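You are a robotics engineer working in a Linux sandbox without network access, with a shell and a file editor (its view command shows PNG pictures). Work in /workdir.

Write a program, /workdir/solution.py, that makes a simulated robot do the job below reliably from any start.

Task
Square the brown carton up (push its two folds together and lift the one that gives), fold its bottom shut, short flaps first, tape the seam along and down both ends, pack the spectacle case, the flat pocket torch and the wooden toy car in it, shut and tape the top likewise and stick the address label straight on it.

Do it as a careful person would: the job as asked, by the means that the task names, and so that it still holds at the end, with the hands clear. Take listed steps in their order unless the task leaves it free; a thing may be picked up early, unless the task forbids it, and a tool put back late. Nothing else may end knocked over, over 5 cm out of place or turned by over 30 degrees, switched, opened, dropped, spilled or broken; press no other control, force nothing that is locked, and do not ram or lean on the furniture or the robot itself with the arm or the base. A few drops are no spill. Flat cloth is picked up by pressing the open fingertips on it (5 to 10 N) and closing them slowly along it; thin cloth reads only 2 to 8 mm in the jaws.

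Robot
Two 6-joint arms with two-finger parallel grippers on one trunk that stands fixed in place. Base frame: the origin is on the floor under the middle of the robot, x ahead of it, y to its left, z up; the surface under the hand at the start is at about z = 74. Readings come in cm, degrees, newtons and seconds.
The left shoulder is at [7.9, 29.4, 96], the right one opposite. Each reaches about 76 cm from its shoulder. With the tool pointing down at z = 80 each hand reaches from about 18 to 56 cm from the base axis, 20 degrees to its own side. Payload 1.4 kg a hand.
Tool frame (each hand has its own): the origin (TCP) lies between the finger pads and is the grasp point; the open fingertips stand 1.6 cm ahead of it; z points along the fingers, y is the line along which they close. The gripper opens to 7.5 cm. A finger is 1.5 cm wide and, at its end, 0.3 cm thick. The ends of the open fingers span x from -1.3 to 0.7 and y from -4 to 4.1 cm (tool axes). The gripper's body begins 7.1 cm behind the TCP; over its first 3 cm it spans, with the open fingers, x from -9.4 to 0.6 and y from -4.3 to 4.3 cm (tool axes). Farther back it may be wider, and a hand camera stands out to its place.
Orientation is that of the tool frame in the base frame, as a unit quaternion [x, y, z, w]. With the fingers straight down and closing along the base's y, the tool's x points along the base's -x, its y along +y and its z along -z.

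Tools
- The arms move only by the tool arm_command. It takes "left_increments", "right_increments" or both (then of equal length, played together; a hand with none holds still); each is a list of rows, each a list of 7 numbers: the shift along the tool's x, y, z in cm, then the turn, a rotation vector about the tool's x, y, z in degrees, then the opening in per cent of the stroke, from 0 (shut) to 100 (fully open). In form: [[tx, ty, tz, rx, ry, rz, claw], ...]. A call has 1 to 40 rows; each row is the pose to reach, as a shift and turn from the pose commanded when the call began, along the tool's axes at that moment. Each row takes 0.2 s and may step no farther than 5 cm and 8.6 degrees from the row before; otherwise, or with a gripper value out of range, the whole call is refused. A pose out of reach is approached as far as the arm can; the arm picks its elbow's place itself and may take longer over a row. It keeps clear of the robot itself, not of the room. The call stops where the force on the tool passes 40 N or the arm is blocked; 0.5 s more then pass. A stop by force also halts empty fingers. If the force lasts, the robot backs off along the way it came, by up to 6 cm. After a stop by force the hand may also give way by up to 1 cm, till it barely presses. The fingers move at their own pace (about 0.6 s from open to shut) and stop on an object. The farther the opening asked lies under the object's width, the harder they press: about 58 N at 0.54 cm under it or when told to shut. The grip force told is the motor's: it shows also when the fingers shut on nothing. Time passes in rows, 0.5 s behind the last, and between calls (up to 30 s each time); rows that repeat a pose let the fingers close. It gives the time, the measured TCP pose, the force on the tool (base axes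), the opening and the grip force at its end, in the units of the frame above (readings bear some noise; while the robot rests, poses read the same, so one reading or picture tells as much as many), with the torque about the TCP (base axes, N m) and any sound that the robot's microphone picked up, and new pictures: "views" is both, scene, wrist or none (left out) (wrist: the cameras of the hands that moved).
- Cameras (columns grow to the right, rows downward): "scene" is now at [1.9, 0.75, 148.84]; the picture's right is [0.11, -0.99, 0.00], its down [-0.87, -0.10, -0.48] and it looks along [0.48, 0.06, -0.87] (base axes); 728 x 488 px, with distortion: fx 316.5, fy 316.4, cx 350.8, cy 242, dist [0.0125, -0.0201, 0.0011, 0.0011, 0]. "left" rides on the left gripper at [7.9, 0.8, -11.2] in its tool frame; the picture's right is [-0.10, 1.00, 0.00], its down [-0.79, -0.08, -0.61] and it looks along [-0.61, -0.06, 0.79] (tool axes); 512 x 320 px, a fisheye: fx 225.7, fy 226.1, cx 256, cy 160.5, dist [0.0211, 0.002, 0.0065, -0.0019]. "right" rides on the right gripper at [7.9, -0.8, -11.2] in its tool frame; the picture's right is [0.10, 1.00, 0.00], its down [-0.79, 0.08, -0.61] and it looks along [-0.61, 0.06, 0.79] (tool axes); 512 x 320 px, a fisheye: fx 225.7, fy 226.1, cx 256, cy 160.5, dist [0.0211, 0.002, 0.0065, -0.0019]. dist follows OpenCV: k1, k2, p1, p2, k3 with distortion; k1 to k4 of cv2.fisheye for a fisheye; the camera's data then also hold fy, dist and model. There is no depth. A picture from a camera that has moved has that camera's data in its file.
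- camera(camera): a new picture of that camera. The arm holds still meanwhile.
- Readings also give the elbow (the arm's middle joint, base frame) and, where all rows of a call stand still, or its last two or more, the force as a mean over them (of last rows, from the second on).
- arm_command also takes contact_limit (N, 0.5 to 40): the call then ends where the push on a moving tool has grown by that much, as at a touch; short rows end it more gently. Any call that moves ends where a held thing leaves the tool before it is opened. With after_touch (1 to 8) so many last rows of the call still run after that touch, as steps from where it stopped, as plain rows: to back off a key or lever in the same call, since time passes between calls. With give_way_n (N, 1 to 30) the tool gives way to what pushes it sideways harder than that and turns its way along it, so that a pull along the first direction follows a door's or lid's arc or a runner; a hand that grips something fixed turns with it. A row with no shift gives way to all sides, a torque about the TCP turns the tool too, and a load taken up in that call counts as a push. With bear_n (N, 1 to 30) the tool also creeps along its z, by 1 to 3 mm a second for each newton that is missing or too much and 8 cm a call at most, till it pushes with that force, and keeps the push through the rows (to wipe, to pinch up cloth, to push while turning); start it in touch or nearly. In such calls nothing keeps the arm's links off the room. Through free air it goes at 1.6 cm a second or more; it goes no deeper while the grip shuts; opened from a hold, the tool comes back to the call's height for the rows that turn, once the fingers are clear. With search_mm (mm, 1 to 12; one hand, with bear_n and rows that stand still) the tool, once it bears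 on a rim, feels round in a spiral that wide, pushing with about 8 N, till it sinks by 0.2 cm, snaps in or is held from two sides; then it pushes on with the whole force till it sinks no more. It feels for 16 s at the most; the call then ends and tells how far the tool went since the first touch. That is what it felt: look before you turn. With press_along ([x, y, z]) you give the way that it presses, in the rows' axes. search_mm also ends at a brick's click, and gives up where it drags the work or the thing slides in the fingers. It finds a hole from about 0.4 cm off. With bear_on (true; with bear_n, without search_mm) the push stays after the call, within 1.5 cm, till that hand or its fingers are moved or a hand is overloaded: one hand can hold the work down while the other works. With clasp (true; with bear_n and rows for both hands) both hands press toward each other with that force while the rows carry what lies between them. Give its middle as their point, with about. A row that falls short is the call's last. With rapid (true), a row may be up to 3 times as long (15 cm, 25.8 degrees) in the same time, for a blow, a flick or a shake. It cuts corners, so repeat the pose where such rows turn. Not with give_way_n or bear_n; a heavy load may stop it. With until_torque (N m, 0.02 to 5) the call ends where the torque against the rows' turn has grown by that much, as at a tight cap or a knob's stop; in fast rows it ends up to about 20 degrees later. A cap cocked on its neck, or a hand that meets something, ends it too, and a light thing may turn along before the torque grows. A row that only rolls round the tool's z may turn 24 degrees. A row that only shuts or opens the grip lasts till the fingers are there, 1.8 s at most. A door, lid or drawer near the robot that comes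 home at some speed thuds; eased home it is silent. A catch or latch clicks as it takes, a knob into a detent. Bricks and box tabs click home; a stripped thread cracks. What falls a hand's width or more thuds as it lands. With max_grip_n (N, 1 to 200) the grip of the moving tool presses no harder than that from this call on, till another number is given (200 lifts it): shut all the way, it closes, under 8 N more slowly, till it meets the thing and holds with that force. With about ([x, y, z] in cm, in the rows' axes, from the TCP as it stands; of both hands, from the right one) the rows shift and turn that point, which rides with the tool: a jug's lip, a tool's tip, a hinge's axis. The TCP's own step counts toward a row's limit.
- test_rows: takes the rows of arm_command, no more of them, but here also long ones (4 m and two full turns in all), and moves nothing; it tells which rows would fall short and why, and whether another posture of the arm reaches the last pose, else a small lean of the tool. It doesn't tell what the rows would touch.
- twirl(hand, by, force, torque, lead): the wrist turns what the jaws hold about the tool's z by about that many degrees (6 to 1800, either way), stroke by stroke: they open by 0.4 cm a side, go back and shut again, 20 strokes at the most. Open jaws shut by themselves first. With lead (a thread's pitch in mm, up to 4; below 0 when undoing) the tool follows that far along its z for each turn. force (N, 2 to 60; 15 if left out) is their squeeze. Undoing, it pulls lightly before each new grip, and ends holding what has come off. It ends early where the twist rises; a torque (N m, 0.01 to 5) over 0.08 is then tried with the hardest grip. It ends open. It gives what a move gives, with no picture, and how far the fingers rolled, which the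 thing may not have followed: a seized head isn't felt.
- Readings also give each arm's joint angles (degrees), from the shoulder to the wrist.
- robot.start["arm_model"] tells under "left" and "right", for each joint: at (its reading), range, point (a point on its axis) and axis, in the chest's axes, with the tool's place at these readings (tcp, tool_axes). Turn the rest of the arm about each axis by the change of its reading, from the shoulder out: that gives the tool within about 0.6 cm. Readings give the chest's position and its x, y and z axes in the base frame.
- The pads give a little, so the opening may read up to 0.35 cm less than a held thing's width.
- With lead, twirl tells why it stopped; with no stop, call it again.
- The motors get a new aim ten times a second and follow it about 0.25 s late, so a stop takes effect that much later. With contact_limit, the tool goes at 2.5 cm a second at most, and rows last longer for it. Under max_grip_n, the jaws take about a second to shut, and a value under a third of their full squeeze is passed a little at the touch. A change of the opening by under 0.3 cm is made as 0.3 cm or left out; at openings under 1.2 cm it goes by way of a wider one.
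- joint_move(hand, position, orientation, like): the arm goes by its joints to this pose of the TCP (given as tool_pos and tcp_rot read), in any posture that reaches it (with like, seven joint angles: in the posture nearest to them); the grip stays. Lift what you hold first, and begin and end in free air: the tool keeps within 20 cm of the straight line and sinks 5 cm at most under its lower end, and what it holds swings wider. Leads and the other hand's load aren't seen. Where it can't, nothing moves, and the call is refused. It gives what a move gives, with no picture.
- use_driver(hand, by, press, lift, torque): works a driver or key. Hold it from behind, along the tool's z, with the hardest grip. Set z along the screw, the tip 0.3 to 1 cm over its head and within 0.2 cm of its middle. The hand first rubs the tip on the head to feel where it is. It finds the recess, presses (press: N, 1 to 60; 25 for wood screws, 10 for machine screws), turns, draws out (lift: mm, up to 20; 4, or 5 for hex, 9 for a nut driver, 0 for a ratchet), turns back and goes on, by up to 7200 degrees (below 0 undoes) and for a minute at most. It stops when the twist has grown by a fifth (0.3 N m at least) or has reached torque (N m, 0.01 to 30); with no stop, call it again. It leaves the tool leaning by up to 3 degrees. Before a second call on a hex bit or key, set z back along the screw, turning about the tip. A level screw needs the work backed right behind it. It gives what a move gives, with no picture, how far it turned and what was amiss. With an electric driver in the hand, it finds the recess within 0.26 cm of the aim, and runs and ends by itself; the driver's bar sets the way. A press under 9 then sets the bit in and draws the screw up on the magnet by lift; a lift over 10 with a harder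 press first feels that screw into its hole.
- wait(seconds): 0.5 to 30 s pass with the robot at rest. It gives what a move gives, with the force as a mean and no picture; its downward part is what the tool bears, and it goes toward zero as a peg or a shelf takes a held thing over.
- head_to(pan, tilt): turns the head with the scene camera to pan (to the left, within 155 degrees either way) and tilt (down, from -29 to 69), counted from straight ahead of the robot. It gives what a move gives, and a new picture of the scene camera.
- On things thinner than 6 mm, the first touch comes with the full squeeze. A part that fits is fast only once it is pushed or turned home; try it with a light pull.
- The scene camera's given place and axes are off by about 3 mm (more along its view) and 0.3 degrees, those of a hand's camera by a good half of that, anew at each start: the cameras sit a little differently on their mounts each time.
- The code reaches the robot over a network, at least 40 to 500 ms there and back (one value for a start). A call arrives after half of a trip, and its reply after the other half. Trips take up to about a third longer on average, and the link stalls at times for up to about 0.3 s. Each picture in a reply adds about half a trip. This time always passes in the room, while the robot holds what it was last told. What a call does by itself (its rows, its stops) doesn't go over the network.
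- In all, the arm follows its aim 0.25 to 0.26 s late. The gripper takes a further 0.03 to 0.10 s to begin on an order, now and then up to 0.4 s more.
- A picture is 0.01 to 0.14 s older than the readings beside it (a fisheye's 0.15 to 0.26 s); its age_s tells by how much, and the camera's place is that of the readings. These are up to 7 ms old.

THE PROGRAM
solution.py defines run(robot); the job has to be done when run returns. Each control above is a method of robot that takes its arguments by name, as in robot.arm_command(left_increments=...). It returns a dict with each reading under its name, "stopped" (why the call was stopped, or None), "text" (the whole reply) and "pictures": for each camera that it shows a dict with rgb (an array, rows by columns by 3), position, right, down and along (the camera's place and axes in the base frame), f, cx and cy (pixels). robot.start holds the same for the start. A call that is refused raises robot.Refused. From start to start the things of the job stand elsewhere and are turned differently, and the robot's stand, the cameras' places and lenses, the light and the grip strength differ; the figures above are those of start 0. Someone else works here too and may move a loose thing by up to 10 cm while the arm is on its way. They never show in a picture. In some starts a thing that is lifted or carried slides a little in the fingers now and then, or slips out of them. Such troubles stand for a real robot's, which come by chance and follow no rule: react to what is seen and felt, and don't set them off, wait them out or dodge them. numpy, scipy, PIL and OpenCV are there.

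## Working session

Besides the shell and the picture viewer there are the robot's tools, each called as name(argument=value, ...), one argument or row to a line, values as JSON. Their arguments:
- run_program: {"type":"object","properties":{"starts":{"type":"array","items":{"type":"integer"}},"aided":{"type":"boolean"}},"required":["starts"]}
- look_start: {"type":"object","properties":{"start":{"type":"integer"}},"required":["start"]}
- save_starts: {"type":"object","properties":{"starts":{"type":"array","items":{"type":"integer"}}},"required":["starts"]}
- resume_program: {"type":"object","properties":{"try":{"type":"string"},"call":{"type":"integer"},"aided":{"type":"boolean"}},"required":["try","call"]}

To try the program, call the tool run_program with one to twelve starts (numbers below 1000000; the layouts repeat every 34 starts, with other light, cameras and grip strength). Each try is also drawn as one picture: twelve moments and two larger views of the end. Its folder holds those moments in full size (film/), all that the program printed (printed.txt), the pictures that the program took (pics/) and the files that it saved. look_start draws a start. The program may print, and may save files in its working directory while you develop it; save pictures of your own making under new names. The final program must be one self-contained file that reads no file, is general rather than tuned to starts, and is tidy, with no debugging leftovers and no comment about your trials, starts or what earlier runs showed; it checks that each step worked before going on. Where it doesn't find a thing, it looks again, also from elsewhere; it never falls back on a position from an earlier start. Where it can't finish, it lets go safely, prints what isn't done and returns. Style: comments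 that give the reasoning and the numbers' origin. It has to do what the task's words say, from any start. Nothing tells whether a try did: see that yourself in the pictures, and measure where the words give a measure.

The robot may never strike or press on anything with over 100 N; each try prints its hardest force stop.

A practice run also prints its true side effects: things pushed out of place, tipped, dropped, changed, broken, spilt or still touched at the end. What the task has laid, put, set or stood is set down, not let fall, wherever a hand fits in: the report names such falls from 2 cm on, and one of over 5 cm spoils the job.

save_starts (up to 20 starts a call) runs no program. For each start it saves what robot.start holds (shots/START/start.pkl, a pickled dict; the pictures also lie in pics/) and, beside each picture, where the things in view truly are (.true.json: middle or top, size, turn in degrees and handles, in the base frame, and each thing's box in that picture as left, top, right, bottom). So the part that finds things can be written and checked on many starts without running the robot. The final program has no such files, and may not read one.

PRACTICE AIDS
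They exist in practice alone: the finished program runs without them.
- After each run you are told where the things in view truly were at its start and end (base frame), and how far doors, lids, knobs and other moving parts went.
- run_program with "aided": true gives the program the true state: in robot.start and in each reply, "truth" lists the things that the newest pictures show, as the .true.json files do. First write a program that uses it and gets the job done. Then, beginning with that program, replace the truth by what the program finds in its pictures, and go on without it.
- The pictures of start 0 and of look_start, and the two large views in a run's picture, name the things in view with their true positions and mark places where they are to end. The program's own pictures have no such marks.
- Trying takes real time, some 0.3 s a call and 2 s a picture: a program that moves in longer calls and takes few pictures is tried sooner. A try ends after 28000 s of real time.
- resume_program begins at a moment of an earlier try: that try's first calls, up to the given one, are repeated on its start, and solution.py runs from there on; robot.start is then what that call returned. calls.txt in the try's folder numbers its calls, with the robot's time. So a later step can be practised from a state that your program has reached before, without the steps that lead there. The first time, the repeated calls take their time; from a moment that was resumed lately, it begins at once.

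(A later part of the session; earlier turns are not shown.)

run_program(
  starts=[0,3,17,20,1,22,7],
  aided=true,
)

```text
start 0: the program ran to its end; ended at 708 s after 349 calls; force stops 1, the hardest at 40 N; side effects: lost carton front bottom is still touched; lost gun is still touched; picture: runs/076_start0/film.png
truly, at the start (base frame, cm): brown carton middle [37.0, -12.0, 74.2], turned -90.0 degrees; spectacle case middle [32.8, 26.2, 75.7], turned -44.0 degrees; brown carton inside top [32.5, -12.0, 82.3], turned -90.0 degrees; flat pocket torch middle [51.1, 25.9, 75.5], turned 157.0 degrees; wooden toy car middle [27.4, 6.9, 75.9], turned -165.0 degrees; address label middle [56.5, 13.0, 81.5], turned -90.0 degrees; brown carton left bottom flap middle [28.3, -9.0, 74.8], turned to 0.0 degrees (shut 90.0, open 0.0); brown carton front bottom flap middle [27.9, -12.0, 74.2], turned to 0.0 degrees (shut 90.0, open 0.0); brown carton left wall middle [37.0, -9.0, 74.8], turned to 2.0 degrees (shut 90.0, open 0.0); brown carton back bottom flap middle [27.9, -28.0, 75.1], turned to 0.0 degrees (shut 90.0, open 0.0); label feeder middle [59.1, 13.0, 77.7], turned -90.0 degrees; brown carton left top flap middle [45.7, -9.0, 74.8], turned to 0.0 degrees (shut 90.0, open 0.0); brown carton back wall middle [37.0, -28.0, 75.1], turned to 178.0 degrees (shut 90.0, open 0.0); brown carton front top flap middle [46.1, -12.0, 74.2], turned to 0.0 degrees (shut 90.0, open 0.0); brown carton back top flap middle [46.1, -28.0, 75.1], turned to 0.0 degrees (shut 90.0, open 0.0)
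truly, at the end (base frame, cm): brown carton middle [42.0, -28.1, 87.1], turned -47.0 degrees; spectacle case middle [32.8, 26.2, 75.7], turned -44.0 degrees; flat pocket torch middle [51.1, 25.9, 75.5], turned 157.0 degrees; wooden toy car middle [25.8, 21.0, 75.9], turned 115.0 degrees; address label middle [56.5, 13.0, 81.5], turned -90.0 degrees; brown carton left bottom flap middle [43.1, -17.2, 91.8], turned to 90.0 degrees (shut 90.0, open 0.0); brown carton left wall middle [40.2, -14.3, 87.1], turned to 90.2 degrees (shut 90.0, open 0.0); blue tape gun middle [58.7, -33.9, 101.7], turned 138.0 degrees; brown carton front bottom flap middle [45.0, -25.3, 92.2], turned to 90.3 degrees (shut 90.0, open 0.0); brown carton back bottom flap middle [50.9, -19.5, 92.2], turned to 90.3 degrees (shut 90.0, open 0.0); brown carton back wall middle [53.9, -16.7, 87.1], turned to 89.8 degrees (shut 90.0, open 0.0); brown carton left top flap middle [40.2, -14.3, 78.4], turned to -0.4 degrees (shut 90.0, open 0.0); brown carton front top flap middle [42.0, -28.1, 78.0], turned to -0.0 degrees (shut 90.0, open 0.0); brown carton back top flap middle [53.7, -16.8, 78.0], turned to 2.0 degrees (shut 90.0, open 0.0); carton leaflet middle [74.9, -26.0, 87.3], turned -90.0 degrees; label feeder middle [59.1, 13.0, 77.7], turned -90.0 degrees
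truly, parts that move: brown carton left bottom flap turns from 90 (shut) to 0 (open) degrees: 0 at the start, -2.7 to 98.4 on the way, 90 at the end; brown carton front bottom flap turns from 90 (shut) to 0 (open) degrees: 0 at the start, -38 to 90.3 on the way, 90.3 at the end; brown carton left wall turns from 90 (shut) to 0 (open) degrees: 2 at the start, 2 to 131.7 on the way, 90.2 at the end; brown carton back bottom flap turns from 90 (shut) to 0 (open) degrees: 0 at the start, -12 to 90.3 on the way, 90.3 at the end; brown carton left top flap turns from 90 (shut) to 0 (open) degrees: 0 at the start, -0.4 to 0 on the way, -0.4 at the end; brown carton back wall turns from 90 (shut) to 0 (open) degrees: 178 at the start, 48.3 to 178 on the way, 89.8 at the end; brown carton front top flap turns from 90 (shut) to 0 (open) degrees: 0 at the start, -7.9 to 6.3 on the way, -0 at the end; brown carton back top flap turns from 90 (shut) to 0 (open) degrees: 0 at the start, -5.5 to 2.5 on the way, 2 at the end

start 3: the program ran to its end; ended at 963 s after 441 calls; force stops 15, the hardest at 59 N; side effects: lost label is still touched; picture: runs/076_start3/film.png
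truly, at the start (base frame, cm): brown carton middle [47.0, -17.0, 74.2], turned -90.0 degrees; spectacle case middle [41.6, 19.4, 75.7], turned -20.0 degrees; brown carton inside top [42.5, -17.0, 82.3], turned -90.0 degrees; flat pocket torch middle [54.1, 8.8, 75.5], turned -91.0 degrees; wooden toy car middle [31.1, 7.2, 75.9], turned 86.0 degrees; address label middle [66.5, 8.0, 81.5], turned -90.0 degrees; brown carton front bottom flap middle [37.9, -17.0, 74.2], turned to 0.0 degrees (shut 90.0, open 0.0); brown carton left bottom flap middle [38.3, -14.0, 74.8], turned to 0.0 degrees (shut 90.0, open 0.0); brown carton back bottom flap middle [37.9, -33.0, 75.1], turned to 0.0 degrees (shut 90.0, open 0.0); brown carton left wall middle [47.0, -14.0, 74.8], turned to 2.0 degrees (shut 90.0, open 0.0); brown carton back wall middle [47.0, -33.0, 75.1], turned to 178.0 degrees (shut 90.0, open 0.0); brown carton left top flap middle [55.7, -14.0, 74.8], turned to 0.0 degrees (shut 90.0, open 0.0); brown carton front top flap middle [56.1, -17.0, 74.2], turned to 0.0 degrees (shut 90.0, open 0.0); brown carton back top flap middle [56.1, -33.0, 75.1], turned to 0.0 degrees (shut 90.0, open 0.0)
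truly, at the end (base frame, cm): flat pocket torch middle [58.0, 8.7, 75.5], turned -92.0 degrees; wooden toy car middle [31.1, 7.2, 75.9], turned 86.0 degrees; address label middle [66.6, 7.9, 81.8], turned -90.0 degrees; label feeder middle [69.2, 7.9, 77.7], turned -90.0 degrees; brown carton back wall middle [39.1, -28.2, 79.2], turned to 90.3 degrees (shut 90.0, open 0.0); brown carton right wall middle [52.0, -33.0, 79.2], turned to 89.7 degrees (shut 90.0, open 0.0)
truly, parts that move: brown carton front bottom flap turns from 90 (shut) to 0 (open) degrees: 0 at the start, -38.9 to 90.3 on the way, 90.1 at the end; brown carton left bottom flap turns from 90 (shut) to 0 (open) degrees: 0 at the start, 0 to 91.2 on the way, 89.9 at the end; brown carton back bottom flap turns from 90 (shut) to 0 (open) degrees: 0 at the start, -13.6 to 90.3 on the way, 90.1 at the end; brown carton left wall turns from 90 (shut) to 0 (open) degrees: 2 at the start, 2 to 130 on the way, 89.7 at the end; brown carton back wall turns from 90 (shut) to 0 (open) degrees: 178 at the start, 50 to 178 on the way, 90.3 at the end; brown carton left top flap turns from 90 (shut) to 0 (open) degrees: 0 at the start, -1 to 0 on the way, -0.6 at the end; brown carton front top flap turns from 90 (shut) to 0 (open) degrees: 0 at the start, -10.1 to 4.4 on the way, 1.5 at the end; brown carton back top flap turns from 90 (shut) to 0 (open) degrees: 0 at the start, -3.4 to 6.5 on the way, 0.6 at the end

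start 17: the program ran to its end; ended at 974 s after 445 calls; force stops 1, the hardest at 52 N; side effects: lost car is still touched; lost carton right top is still touched; picture: runs/076_start17/film.png
truly, at the start (base frame, cm): brown carton middle [38.9, -14.5, 74.2], turned -73.0 degrees; spectacle case middle [38.2, 25.8, 75.7], turned -132.0 degrees; brown carton inside top [34.6, -15.8, 82.3], turned -73.0 degrees; flat pocket torch middle [45.1, 8.0, 75.5], turned 57.0 degrees; wooden toy car middle [31.4, 5.1, 75.9], turned -76.0 degrees; address label middle [54.1, 25.2, 81.5], turned -127.0 degrees; brown carton left bottom flap middle [29.6, -14.2, 74.8], turned to 0.0 degrees (shut 90.0, open 0.0); brown carton front bottom flap middle [30.1, -17.2, 74.2], turned to 0.0 degrees (shut 90.0, open 0.0); brown carton left wall middle [38.0, -11.6, 74.8], turned to 2.0 degrees (shut 90.0, open 0.0); brown carton left top flap middle [46.4, -9.1, 74.8], turned to 0.0 degrees (shut 90.0, open 0.0); brown carton front top flap middle [47.6, -11.9, 74.2], turned to 0.0 degrees (shut 90.0, open 0.0); brown carton back bottom flap middle [34.7, -32.5, 75.1], turned to 0.0 degrees (shut 90.0, open 0.0); brown carton back wall middle [43.5, -29.8, 75.1], turned to 178.0 degrees (shut 90.0, open 0.0); brown carton back top flap middle [52.2, -27.2, 75.1], turned to 0.0 degrees (shut 90.0, open 0.0); label feeder middle [56.1, 23.6, 77.7], turned -127.0 degrees; blue tape gun middle [42.6, -52.7, 76.9], turned 10.0 degrees
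truly, at the end (base frame, cm): brown carton middle [54.6, -19.8, 79.2], turned -63.0 degrees; spectacle case middle [50.2, -22.4, 76.4], turned 116.0 degrees; flat pocket torch middle [50.0, -23.9, 79.6], turned -65.0 degrees; wooden toy car middle [47.2, -24.8, 82.8], turned 111.0 degrees; brown carton back wall middle [40.0, -27.3, 79.2], turned to 90.4 degrees (shut 90.0, open 0.0); brown carton back top flap middle [40.0, -27.3, 88.4], turned to 0.1 degrees (shut 90.0, open 0.0); brown carton back bottom flap middle [43.6, -25.4, 74.2], turned to 90.1 degrees (shut 90.0, open 0.0); brown carton front bottom flap middle [50.9, -21.6, 74.2], turned to 90.1 degrees (shut 90.0, open 0.0); brown carton right bottom flap middle [50.5, -29.9, 74.6], turned to 89.8 degrees (shut 90.0, open 0.0); brown carton front top flap middle [55.0, -19.6, 88.3], turned to -6.8 degrees (shut 90.0, open 0.0); brown carton right wall middle [52.3, -33.5, 79.2], turned to 89.6 degrees (shut 90.0, open 0.0); brown carton right top flap middle [52.4, -33.6, 88.0], turned to -1.8 degrees (shut 90.0, open 0.0); brown carton left bottom flap middle [44.1, -17.2, 74.6], turned to 89.8 degrees (shut 90.0, open 0.0); brown carton left wall middle [42.3, -13.5, 79.2], turned to 89.6 degrees (shut 90.0, open 0.0); brown carton left top flap middle [42.3, -13.6, 88.0], turned to 1.3 degrees (shut 90.0, open 0.0); carton leaflet middle [78.9, -14.1, 87.3], turned -96.0 degrees
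truly, parts that move: brown carton left bottom flap turns from 90 (shut) to 0 (open) degrees: 0 at the start, 0 to 96.2 on the way, 89.8 at the end; brown carton front bottom flap turns from 90 (shut) to 0 (open) degrees: 0 at the start, -38.4 to 90.3 on the way, 90.1 at the end; brown carton left wall turns from 90 (shut) to 0 (open) degrees: 2 at the start, 2 to 132 on the way, 89.6 at the end; brown carton left top flap turns from 90 (shut) to 0 (open) degrees: 0 at the start, -0.9 to 1.3 on the way, 1.3 at the end; brown carton front top flap turns from 90 (shut) to 0 (open) degrees: 0 at the start, -23.5 to 4.2 on the way, -6.8 at the end; brown carton back bottom flap turns from 90 (shut) to 0 (open) degrees: 0 at the start, -14.4 to 90.3 on the way, 90.1 at the end; brown carton back wall turns from 90 (shut) to 0 (open) degrees: 178 at the start, 48 to 178 on the way, 90.4 at the end; brown carton back top flap turns from 90 (shut) to 0 (open) degrees: 0 at the start, -0.1 to 1.5 on the way, 0.1 at the end

start 20: the program ran to its end; ended at 402 s after 176 calls; force stops 1, the hardest at 40 N; side effects: lost carton back bottom is still touched; lost carton left bottom is still touched; picture: runs/076_start20/film.png
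truly, at the start (base frame, cm): brown carton middle [47.2, -10.7, 74.2], turned -68.0 degrees; spectacle case middle [44.3, 32.7, 75.7], turned 171.0 degrees; brown carton inside top [43.0, -12.4, 82.3], turned -68.0 degrees; flat pocket torch middle [54.4, 11.1, 75.5], turned 144.0 degrees; wooden toy car middle [40.5, 12.3, 75.9], turned 93.0 degrees; address label middle [67.2, 21.6, 81.5], turned -82.0 degrees; brown carton left bottom flap middle [37.9, -11.2, 74.8], turned to 0.0 degrees (shut 90.0, open 0.0); brown carton front bottom flap middle [38.7, -14.2, 74.2], turned to 0.0 degrees (shut 90.0, open 0.0); brown carton left wall middle [46.0, -7.9, 74.8], turned to 2.0 degrees (shut 90.0, open 0.0); brown carton back bottom flap middle [44.8, -28.9, 75.1], turned to 0.0 degrees (shut 90.0, open 0.0); brown carton left top flap middle [54.1, -4.6, 74.8], turned to 0.0 degrees (shut 90.0, open 0.0); brown carton front top flap middle [55.6, -7.2, 74.2], turned to 0.0 degrees (shut 90.0, open 0.0); brown carton back wall middle [53.3, -25.5, 75.1], turned to 178.0 degrees (shut 90.0, open 0.0); brown carton back top flap middle [61.7, -22.0, 75.1], turned to 0.0 degrees (shut 90.0, open 0.0)
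truly, at the end (base frame, cm): brown carton middle [38.0, -28.1, 87.1], turned -59.0 degrees; brown carton inside top [45.0, -23.9, 91.6], turned -59.0 degrees; flat pocket torch middle [51.7, 15.3, 75.5], turned -179.0 degrees; wooden toy car middle [40.5, 12.3, 75.9], turned 93.0 degrees; address label middle [67.2, 21.6, 81.5], turned -82.0 degrees; brown carton back bottom flap middle [49.0, -21.8, 93.8], turned to 66.3 degrees (shut 90.0, open 0.0); brown carton left bottom flap middle [41.3, -17.9, 92.0], turned to 87.9 degrees (shut 90.0, open 0.0); brown carton right bottom flap middle [48.8, -30.0, 91.9], turned to 88.7 degrees (shut 90.0, open 0.0); brown carton left wall middle [39.3, -14.4, 87.1], turned to 89.0 degrees (shut 90.0, open 0.0); brown carton back wall middle [52.1, -19.8, 87.1], turned to 91.0 degrees (shut 90.0, open 0.0); brown carton right wall middle [50.9, -33.5, 87.1], turned to 89.0 degrees (shut 90.0, open 0.0); brown carton front bottom flap middle [37.0, -28.7, 96.1], turned to -16.7 degrees (shut 90.0, open 0.0); brown carton left top flap middle [39.3, -14.4, 78.4], turned to -0.3 degrees (shut 90.0, open 0.0); brown carton back top flap middle [52.1, -19.9, 78.0], turned to 0.5 degrees (shut 90.0, open 0.0); brown carton right top flap middle [50.8, -33.5, 78.4], turned to 0.4 degrees (shut 90.0, open 0.0); brown carton front top flap middle [38.2, -28.0, 78.0], turned to 3.7 degrees (shut 90.0, open 0.0)
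truly, parts that move: brown carton left bottom flap turns from 90 (shut) to 0 (open) degrees: 0 at the start, -0.6 to 95.7 on the way, 87.9 at the end; brown carton front bottom flap turns from 90 (shut) to 0 (open) degrees: 0 at the start, -36.9 to 2.1 on the way, -16.7 at the end; brown carton left wall turns from 90 (shut) to 0 (open) degrees: 2 at the start, 2 to 128.2 on the way, 89 at the end; brown carton back bottom flap turns from 90 (shut) to 0 (open) degrees: 0 at the start, -9 to 70.5 on the way, 66.3 at the end; brown carton left top flap turns from 90 (shut) to 0 (open) degrees: 0 at the start, -0.3 to 0 on the way, -0.3 at the end; brown carton front top flap turns from 90 (shut) to 0 (open) degrees: 0 at the start, -3.5 to 3.7 on the way, 3.7 at the end; brown carton back wall turns from 90 (shut) to 0 (open) degrees: 178 at the start, 51.8 to 178 on the way, 91 at the end; brown carton back top flap turns from 90 (shut) to 0 (open) degrees: 0 at the start, 0 to 2.2 on the way, 0.5 at the end

start 1: the program ran to its end; ended at 504 s after 226 calls; force stops 0; side effects: lost carton back bottom is still touched; lost carton front bottom is still touched; lost gun is still touched; picture: runs/076_start1/film.png
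truly, at the start (base frame, cm): brown carton middle [49.8, -10.0, 74.2], turned -83.0 degrees; spectacle case middle [57.0, 23.7, 75.7], turned -165.0 degrees; brown carton inside top [45.4, -10.5, 82.3], turned -83.0 degrees; flat pocket torch middle [46.6, 11.4, 75.5], turned -27.0 degrees; wooden toy car middle [31.8, 3.1, 75.9], turned -92.0 degrees; address label middle [66.5, 7.7, 81.5], turned -64.0 degrees; brown carton front bottom flap middle [40.7, -11.1, 74.2], turned to 0.0 degrees (shut 90.0, open 0.0); brown carton back bottom flap middle [42.6, -26.9, 75.1], turned to 0.0 degrees (shut 90.0, open 0.0); brown carton left bottom flap middle [40.8, -8.0, 74.8], turned to 0.0 degrees (shut 90.0, open 0.0); brown carton back wall middle [51.7, -25.9, 75.1], turned to 178.0 degrees (shut 90.0, open 0.0); brown carton left wall middle [49.4, -7.0, 74.8], turned to 2.0 degrees (shut 90.0, open 0.0); brown carton front top flap middle [58.9, -8.9, 74.2], turned to 0.0 degrees (shut 90.0, open 0.0); brown carton left top flap middle [58.1, -6.0, 74.8], turned to 0.0 degrees (shut 90.0, open 0.0); brown carton back top flap middle [60.7, -24.8, 75.1], turned to 0.0 degrees (shut 90.0, open 0.0); label feeder middle [68.9, 8.9, 77.7], turned -64.0 degrees; blue tape gun middle [45.8, -54.8, 76.9], turned 24.0 degrees
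truly, at the end (base frame, cm): brown carton middle [40.2, -26.9, 87.1], turned -57.0 degrees; brown carton inside top [47.1, -22.5, 91.6], turned -57.0 degrees; flat pocket torch middle [43.0, 18.0, 75.5], turned -31.0 degrees; wooden toy car middle [31.2, 14.9, 75.9], turned -31.0 degrees; brown carton left bottom flap middle [43.3, -16.7, 91.8], turned to 90.0 degrees (shut 90.0, open 0.0); brown carton left wall middle [41.2, -13.2, 87.1], turned to 88.6 degrees (shut 90.0, open 0.0); blue tape gun middle [46.3, -59.3, 81.1], turned 23.0 degrees; brown carton front bottom flap middle [43.7, -24.7, 92.2], turned to 90.3 degrees (shut 90.0, open 0.0); brown carton back wall middle [54.2, -18.4, 87.1], turned to 91.4 degrees (shut 90.0, open 0.0); brown carton left top flap middle [41.2, -13.2, 78.4], turned to 0.1 degrees (shut 90.0, open 0.0); brown carton back top flap middle [54.2, -18.5, 78.0], turned to 1.4 degrees (shut 90.0, open 0.0); brown carton front top flap middle [40.3, -26.9, 78.0], turned to 0.1 degrees (shut 90.0, open 0.0); brown carton right top flap middle [53.3, -32.1, 78.4], turned to 0.1 degrees (shut 90.0, open 0.0); carton leaflet middle [78.0, -22.7, 87.3], turned -89.0 degrees
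truly, parts that move: brown carton front bottom flap turns from 90 (shut) to 0 (open) degrees: 0 at the start, -36.8 to 90.3 on the way, 90.3 at the end; brown carton back bottom flap turns from 90 (shut) to 0 (open) degrees: 0 at the start, -8.9 to 90.3 on the way, 90.3 at the end; brown carton left bottom flap turns from 90 (shut) to 0 (open) degrees: 0 at the start, -1.6 to 105.9 on the way, 90 at the end; brown carton back wall turns from 90 (shut) to 0 (open) degrees: 178 at the start, 51.2 to 178 on the way, 91.4 at the end; brown carton left wall turns from 90 (shut) to 0 (open) degrees: 2 at the start, 2 to 128.8 on the way, 88.6 at the end; brown carton front top flap turns from 90 (shut) to 0 (open) degrees: 0 at the start, -4 to 2.3 on the way, 0.1 at the end; brown carton left top flap turns from 90 (shut) to 0 (open) degrees: 0 at the start, 0 to 0.5 on the way, 0.1 at the end; brown carton back top flap turns from 90 (shut) to 0 (open) degrees: 0 at the start, 0 to 5.5 on the way, 1.4 at the end

start 22: the program ran to its end; ended at 693 s after 253 calls; force stops 0; side effects: lost carton back bottom is still touched; lost carton front bottom is still touched; lost gun is still touched; picture: runs/076_start22/film.png
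truly, at the start (base frame, cm): brown carton middle [35.2, -26.7, 74.2], turned -87.0 degrees; spectacle case middle [49.2, 10.9, 75.7], turned 88.0 degrees; brown carton inside top [30.7, -27.0, 82.3], turned -87.0 degrees; flat pocket torch middle [44.0, -3.9, 75.5], turned -33.0 degrees; wooden toy car middle [30.1, 5.4, 75.9], turned 115.0 degrees; address label middle [60.7, -11.5, 81.5], turned -64.0 degrees; brown carton left bottom flap middle [26.3, -24.2, 74.8], turned to 0.0 degrees (shut 90.0, open 0.0); brown carton front bottom flap middle [26.1, -27.3, 74.2], turned to 0.0 degrees (shut 90.0, open 0.0); brown carton left wall middle [35.0, -23.7, 74.8], turned to 2.0 degrees (shut 90.0, open 0.0); brown carton left top flap middle [43.7, -23.2, 74.8], turned to 0.0 degrees (shut 90.0, open 0.0); brown carton back bottom flap middle [27.0, -43.2, 75.1], turned to 0.0 degrees (shut 90.0, open 0.0); brown carton front top flap middle [44.3, -26.2, 74.2], turned to 0.0 degrees (shut 90.0, open 0.0); brown carton back wall middle [36.1, -42.7, 75.1], turned to 178.0 degrees (shut 90.0, open 0.0); brown carton back top flap middle [45.2, -42.1, 75.1], turned to 0.0 degrees (shut 90.0, open 0.0); label feeder middle [63.0, -10.3, 77.7], turned -64.0 degrees
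truly, at the end (base frame, cm): brown carton middle [39.7, -21.6, 87.1], turned -54.0 degrees; spectacle case middle [49.2, 10.9, 75.7], turned 88.0 degrees; brown carton inside top [46.4, -16.9, 91.6], turned -54.0 degrees; flat pocket torch middle [38.0, 10.9, 75.5], turned 118.0 degrees; wooden toy car middle [30.1, 5.4, 75.9], turned 115.0 degrees; address label middle [60.7, -11.5, 81.5], turned -64.0 degrees; brown carton left bottom flap middle [42.3, -11.4, 91.8], turned to 89.9 degrees (shut 90.0, open 0.0); brown carton front bottom flap middle [43.0, -19.3, 92.2], turned to 90.2 degrees (shut 90.0, open 0.0); brown carton left wall middle [40.0, -8.0, 87.1], turned to 88.1 degrees (shut 90.0, open 0.0); blue tape gun middle [48.7, -64.3, 80.9], turned 18.0 degrees; brown carton back wall middle [53.3, -12.5, 87.1], turned to 91.8 degrees (shut 90.0, open 0.0); brown carton left top flap middle [40.0, -8.0, 78.4], turned to -0.4 degrees (shut 90.0, open 0.0); brown carton back top flap middle [53.0, -12.7, 78.0], turned to 4.6 degrees (shut 90.0, open 0.0); brown carton front top flap middle [39.8, -21.6, 78.0], turned to 0.9 degrees (shut 90.0, open 0.0); label feeder middle [63.0, -10.3, 77.7], turned -64.0 degrees; carton leaflet middle [79.8, -41.3, 87.3], turned -89.0 degrees
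truly, parts that move: brown carton left bottom flap turns from 90 (shut) to 0 (open) degrees: 0 at the start, -0.6 to 90.2 on the way, 89.9 at the end; brown carton front bottom flap turns from 90 (shut) to 0 (open) degrees: 0 at the start, -37.4 to 90.3 on the way, 90.2 at the end; brown carton left wall turns from 90 (shut) to 0 (open) degrees: 2 at the start, 2 to 135 on the way, 88.1 at the end; brown carton left top flap turns from 90 (shut) to 0 (open) degrees: 0 at the start, -2.3 to 0 on the way, -0.4 at the end; brown carton back bottom flap turns from 90 (shut) to 0 (open) degrees: 0 at the start, -22.7 to 90.3 on the way, 90.2 at the end; brown carton front top flap turns from 90 (shut) to 0 (open) degrees: 0 at the start, -1.4 to 4.1 on the way, 0.9 at the end; brown carton back wall turns from 90 (shut) to 0 (open) degrees: 178 at the start, 45 to 178 on the way, 91.8 at the end; brown carton back top flap turns from 90 (shut) to 0 (open) degrees: 0 at the start, -0.2 to 17.2 on the way, 4.6 at the end

start 7: the program ran to its end; ended at 617 s after 270 calls; force stops 1, the hardest at 40 N; side effects: lost carton back bottom is still touched; lost carton left bottom is still touched; picture: runs/076_start7/film.png
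truly, at the start (base frame, cm): brown carton middle [46.8, -14.3, 74.2], turned -60.0 degrees; spectacle case middle [51.3, 24.5, 75.7], turned -100.0 degrees; brown carton inside top [43.0, -16.5, 82.3], turned -60.0 degrees; flat pocket torch middle [49.4, 6.7, 75.5], turned 129.0 degrees; wooden toy car middle [40.0, 25.6, 75.9], turned 18.0 degrees; address label middle [68.4, 10.2, 81.5], turned -63.0 degrees; brown carton left bottom flap middle [37.8, -16.1, 74.8], turned to 0.0 degrees (shut 90.0, open 0.0); brown carton front bottom flap middle [38.9, -18.9, 74.2], turned to 0.0 degrees (shut 90.0, open 0.0); brown carton left wall middle [45.3, -11.7, 74.8], turned to 2.0 degrees (shut 90.0, open 0.0); brown carton back bottom flap middle [46.9, -32.7, 75.1], turned to 0.0 degrees (shut 90.0, open 0.0); brown carton left top flap middle [52.9, -7.3, 74.8], turned to 0.0 degrees (shut 90.0, open 0.0); brown carton front top flap middle [54.7, -9.7, 74.2], turned to 0.0 degrees (shut 90.0, open 0.0); brown carton back wall middle [54.8, -28.1, 75.1], turned to 178.0 degrees (shut 90.0, open 0.0); brown carton back top flap middle [62.7, -23.6, 75.1], turned to 0.0 degrees (shut 90.0, open 0.0)
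truly, at the end (base frame, cm): brown carton middle [38.8, -28.7, 87.1], turned -57.0 degrees; spectacle case middle [51.3, 24.5, 75.7], turned -100.0 degrees; brown carton inside top [45.6, -24.3, 91.6], turned -57.0 degrees; flat pocket torch middle [42.8, 35.9, 75.5], turned -152.0 degrees; wooden toy car middle [40.0, 25.6, 75.9], turned 18.0 degrees; address label middle [68.4, 10.2, 81.5], turned -63.0 degrees; brown carton back bottom flap middle [49.4, -21.8, 93.9], turned to 65.1 degrees (shut 90.0, open 0.0); brown carton left bottom flap middle [41.8, -18.3, 91.9], turned to 88.2 degrees (shut 90.0, open 0.0); brown carton right bottom flap middle [49.5, -30.3, 92.0], turned to 88.2 degrees (shut 90.0, open 0.0); brown carton left wall middle [39.6, -14.8, 87.1], turned to 90.0 degrees (shut 90.0, open 0.0); brown carton right wall middle [51.7, -33.7, 87.1], turned to 90.0 degrees (shut 90.0, open 0.0); brown carton front bottom flap middle [37.7, -29.4, 96.1], turned to -18.2 degrees (shut 90.0, open 0.0); brown carton left top flap middle [39.6, -14.8, 78.4], turned to -0.9 degrees (shut 90.0, open 0.0); brown carton back top flap middle [52.5, -19.9, 78.0], turned to 0.5 degrees (shut 90.0, open 0.0); brown carton right top flap middle [51.6, -33.6, 78.4], turned to 0.9 degrees (shut 90.0, open 0.0); brown carton front top flap middle [38.8, -28.6, 78.0], turned to 1.3 degrees (shut 90.0, open 0.0)
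truly, parts that move: brown carton left bottom flap turns from 90 (shut) to 0 (open) degrees: 0 at the start, -2.1 to 93.8 on the way, 88.2 at the end; brown carton front bottom flap turns from 90 (shut) to 0 (open) degrees: 0 at the start, -38.6 to 1.2 on the way, -18.2 at the end; brown carton left wall turns from 90 (shut) to 0 (open) degrees: 2 at the start, 2 to 131.1 on the way, 90 at the end; brown carton back bottom flap turns from 90 (shut) to 0 (open) degrees: 0 at the start, -13 to 70.1 on the way, 65.1 at the end; brown carton left top flap turns from 90 (shut) to 0 (open) degrees: 0 at the start, -0.9 to 0.1 on the way, -0.9 at the end; brown carton front top flap turns from 90 (shut) to 0 (open) degrees: 0 at the start, -0.7 to 7.7 on the way, 1.3 at the end; brown carton back wall turns from 90 (shut) to 0 (open) degrees: 178 at the start, 48.9 to 178 on the way, 92.4 at the end; brown carton back top flap turns from 90 (shut) to 0 (open) degrees: 0 at the start, -0.3 to 0.8 on the way, 0.5 at the end
```

```bash
cd /workdir && for s in 0 3 17 20 1 22 7; do echo "## $s"; grep -v '^ *$' runs/076_start$s/printed.txt | grep -v "^   seen" | awk '/== spread_near/{p=1} p' | cut -c1-175 | sed 's/the commanded pose.*//; s/(the readings.*//' | head -34; done
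```

```text
## 0
== spread_near_flap #231 t447 cpu39
  plan -0.1 hold the short flaps (8, 0, 3) r mate@1=0.0
== hold_short_flaps #235 t458 cpu40
== finish_long_flap #248 t494 cpu41
== finish_long_flap #265 t534 cpu43
== shut_end #266 t541 cpu43
   dark 4 74 jut 23 131
== press_long_flaps #279 t563 cpu45
   centre 1.5 0.76 0.2 0.11
  !! margin 283 right -1.5 [-20.  52. -76.  62.  60. -27.] go
   centre 2.8 0.40 1.3 0.00
   centre 2.8 0.75 1.2 0.09
   heard 315 snap, rip
#317 t632 r [ 33.   -0.6 108.5] e [-0.7  1.4 -0.7] 8 F [-4.  4. -5.] w 2.17  the left forearm leant on something, up to 5 N
   heard 320 snap
#321 t641 r [ 34.5  -2.4 118.6] e [-0.4 -0.1 -0.9] 3 F [-2. -2. -7.] w 2.17  the left forearm leant on something, up to 7 N
  !! margin 322 left -2.7 [-31.  70. -76.  57. -59.  -4.] draw_tape
#322 t642 l [ 48.  -11.4  98.1] e [ 0.1  0.3 -0.8] 1 F [ 0. -0.  0.] w 0.0  left hand out of reach, approached as far as the arm can: row 5 (row 5: the arm is stretched; short
== draw_tape #322 t642 cpu46
  !! margin 330 left -1.1 [-27.  66. -70.  56. -57.  -3.] park
   dark 4 74 jut 31 133
== press_long_flaps #344 t690 cpu47
   centre 1.1 0.85 0.2 0.00
  !! margin 348 right -1.5 [-20.  53. -76.  63.  61. -30.] go
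#348 t705 r [ 60.6 -34.9 107.9] e [-4.4  3.3  1.4] 25 F [-1. -0. -6.] w 2.17 stopped in row 10 (right hand): the force on the tool passed its limit at 40 N (the readin stopped
FAILED Stopped('a move was stopped: stopped in row 10 (right hand): the force on the tool passed its limit at 40 N 
## 3
== spread_near_flap #121 t280 cpu18
== hold_short_flaps #125 t291 cpu19
== finish_long_flap #138 t327 cpu20
== finish_long_flap #155 t367 cpu22
== shut_end #156 t374 cpu23
   dark 9 139 jut 0 207
== press_long_flaps #171 t398 cpu24
   centre 0.1 1.03 0.0 0.14
   centre 0.0 1.07 0.0 0.15
   centre -0.1 0.93 0.7 0.20
   heard 202 snap
== draw_tape #204 t465 cpu25
== tape_seam #214 t489 cpu26
   tape 2564 2359
== lay_over #222 t514 cpu28
   tape 2368 2135
== lay_over #232 t548 cpu29
   tape 317 2089
== lay_over #241 t584 cpu30
== stand_up #249 t605 cpu31
== turn_over #256 t617 cpu32
== moved spectacle case #271 t641 cpu33
== pack_good spectacle case #290 t674 cpu34
#297 t689 l [54.2  9.2 79.3] e [ 0.   0.  -2.1] 0 F [-2.  0. -0.] w 2.9 stopped in row 2 (left hand): the held thing left the tool; 
  plan -1.3 move the flat pocket torch () left [46.  0.]
#316 t724 l [58.   8.9 81.6] e [-0.1 -1.   5.4] 4 F [-3.  1. 13.] w 7.46 stopped in row 4 (left hand): the force on the tool passed its limit at 52 N 
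  plan -1.3 move the flat pocket torch () left [46.  0.]
#325 t741 l [57.8  7.6 81.6] e [ 2.  -1.3  4.1] 7 F [-3.  1.  8.] w 7.49 stopped in row 4 (left hand): the force on the tool passed its limit at 44 N 
  plan -1.3 move the flat pocket torch () left [46.  0.]
#334 t758 l [57.7  8.5 81.6] e [-0.9 -2.2  5.8] 6 F [-4.  2. 13.] w 7.46 stopped in row 4 (left hand): the force on the tool passed its limit at 54 N 
  plan -1.3 move the flat pocket torch () left [46.  0.]
#343 t775 l [58.5  7.8 81.6] e [ 2.6 -0.9  4.1] 8 F [-0.  0.  9.] w 7.49 stopped in row 4 (left hand): the force on the tool passed its limit at 45 N 
  plan -1.3 move the flat pocket torch () left [46.  0.]
#352 t792 l [57.8  8.5 81.6] e [-0.7 -2.2  5.5] 6 F [-5.  2. 12.] w 7.46 stopped in row 4 (left hand): the force on the tool passed its limit at 50 N 
## 17
== spread_near_flap #184 t404 cpu20
== hold_short_flaps #188 t416 cpu21
== finish_long_flap #201 t453 cpu22
== finish_long_flap #218 t496 cpu24
== shut_end #219 t503 cpu25
   dark 9 82 jut 0 204
== press_long_flaps #233 t528 cpu26
  plan -0.2 hold the carton for the tape (9, 20, -95, -45) l mate@3=0.6
   centre 1.3 1.02 -0.1 0.16
   centre -0.4 1.04 -0.1 0.17
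   centre 0.0 0.97 0.5 0.16
   heard 269 snap
== draw_tape #271 t606 cpu27
   dark 8 77 jut 0 201
== press_long_flaps #293 t654 cpu29
   centre 1.8 0.98 -1.2 0.00
  !! margin 297 right -1.5 [-22.  50. -76.  59.  57. -23.] go
   centre -0.2 0.97 -1.2 0.00
   centre 0.2 1.06 -2.6 0.00
   heard 329 rip, snap
== draw_tape #331 t732 cpu30
== tape_seam #341 t758 cpu31
   tape 229 2291
== lay_over #348 t782 cpu32
== stand_up #356 t802 cpu33
== turn_over #363 t815 cpu34
== moved spectacle case #378 t842 cpu35
#392 t869 r [ 49.5 -22.1  77.9] e [ 0.4 -0.2  0.7] 1 F [-2.  0.  6.] w 5.15  the right forearm leant on something, up to 5 N
#393 t870 r [ 49.5 -22.1  77.8] e [ 0.4 -0.2  0.8] 1 F [-4. -1.  8.] w 5.15  the right forearm leant on something, up to 8 N
#394 t872 r [ 50.  -22.   77.7] e [ 0.9 -0.1  0.7] 2 F [-2.  1.  3.] w 6.14  the right forearm leant on something, up to 11 N
#395 t876 r [ 45.  -22.5  97.4] e [ 0.  -0.  -0.1] 1 F [-2. -0. -1.] w 6.14  the right forearm leant on something, up to 8 N
== pack_good spectacle case #396 t876 cpu36
== moved flat pocket torch #412 t910 cpu38
== pack_good flat pocket torch #431 t945 cpu39
## 20
== spread_near_flap #164 t370 cpu22
  plan -0.1 hold the short flaps (8, 0, 3) r mate@1=0.0
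== hold_short_flaps #168 t382 cpu22
#175 t399 l [ 43.8 -14.7  95.6] e [-0.  -0.3  1.9] 6 F [-2.  3.  3.] w 1.56 stopped in row 2 (right hand): the force on the tool passed its limit at 40 N (the reading stopped 
FAILED Stopped('a move was stopped: stopped in row 2 (right hand): the force on the tool passed its limit at 40 N 
## 1
== spread_near_flap #177 t380 cpu19
  plan -0.5 hold the short flaps (8, 20, 2) r mate@1=0.0
== hold_short_flaps #181 t392 cpu20
== finish_long_flap #194 t429 cpu21
== finish_long_flap #211 t470 cpu23
== shut_end #212 t477 cpu23
   dark 0 93 jut 0 127
== press_long_flaps #225 t500 cpu24
  plan -2.9 hold the carton for the tape (9, 20, -95, -90) l mate@3=-0.5
FAILED Failed('found no way to hold the carton for the tape') ['tape_seam:2146', 'draw_tape:2070', 'pin_plan:2057']
## 22
== spread_near_flap #139 t396 cpu31
== hold_short_flaps #143 t409 cpu31
== finish_long_flap #156 t451 cpu32
== finish_long_flap #173 t499 cpu35
== shut_end #174 t508 cpu35
   dark 4 53 jut 0 148
== press_long_flaps #190 t538 cpu36
   centre 1.8 0.61 0.0 0.11
  !! margin 194 right -1.5 [-21.  51. -76.  60.  58. -24.] go
   centre -0.1 0.80 -0.2 0.07
   centre -0.1 0.76 0.7 0.14
   heard 229 snap
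== draw_tape #231 t633 cpu37
   dark 0 117 jut 0 132
== press_long_flaps #252 t687 cpu39
  plan -4.0 hold the carton for the tape (9, 20, -110, -90) l reach@0=-0.7
FAILED Failed('found no way to hold the carton for the tape') ['tape_seam:2146', 'draw_tape:2070', 'pin_plan:2057']
## 7
== spread_near_flap #258 t582 cpu35
  plan -0.0 hold the short flaps (8, 0, 3) r mate@1=0.2
== hold_short_flaps #262 t595 cpu36
#269 t614 l [ 43.9 -14.5  95.8] e [-0.  -0.2  2. ] 6 F [-1.  2.  1.] w 1.57 stopped in row 2 (right hand): the force on the tool passed its limit at 40 N (the reading stopped 
FAILED Stopped('a move was stopped: stopped in row 2 (right hand): the force on the tool passed its limit at 40 N 
```

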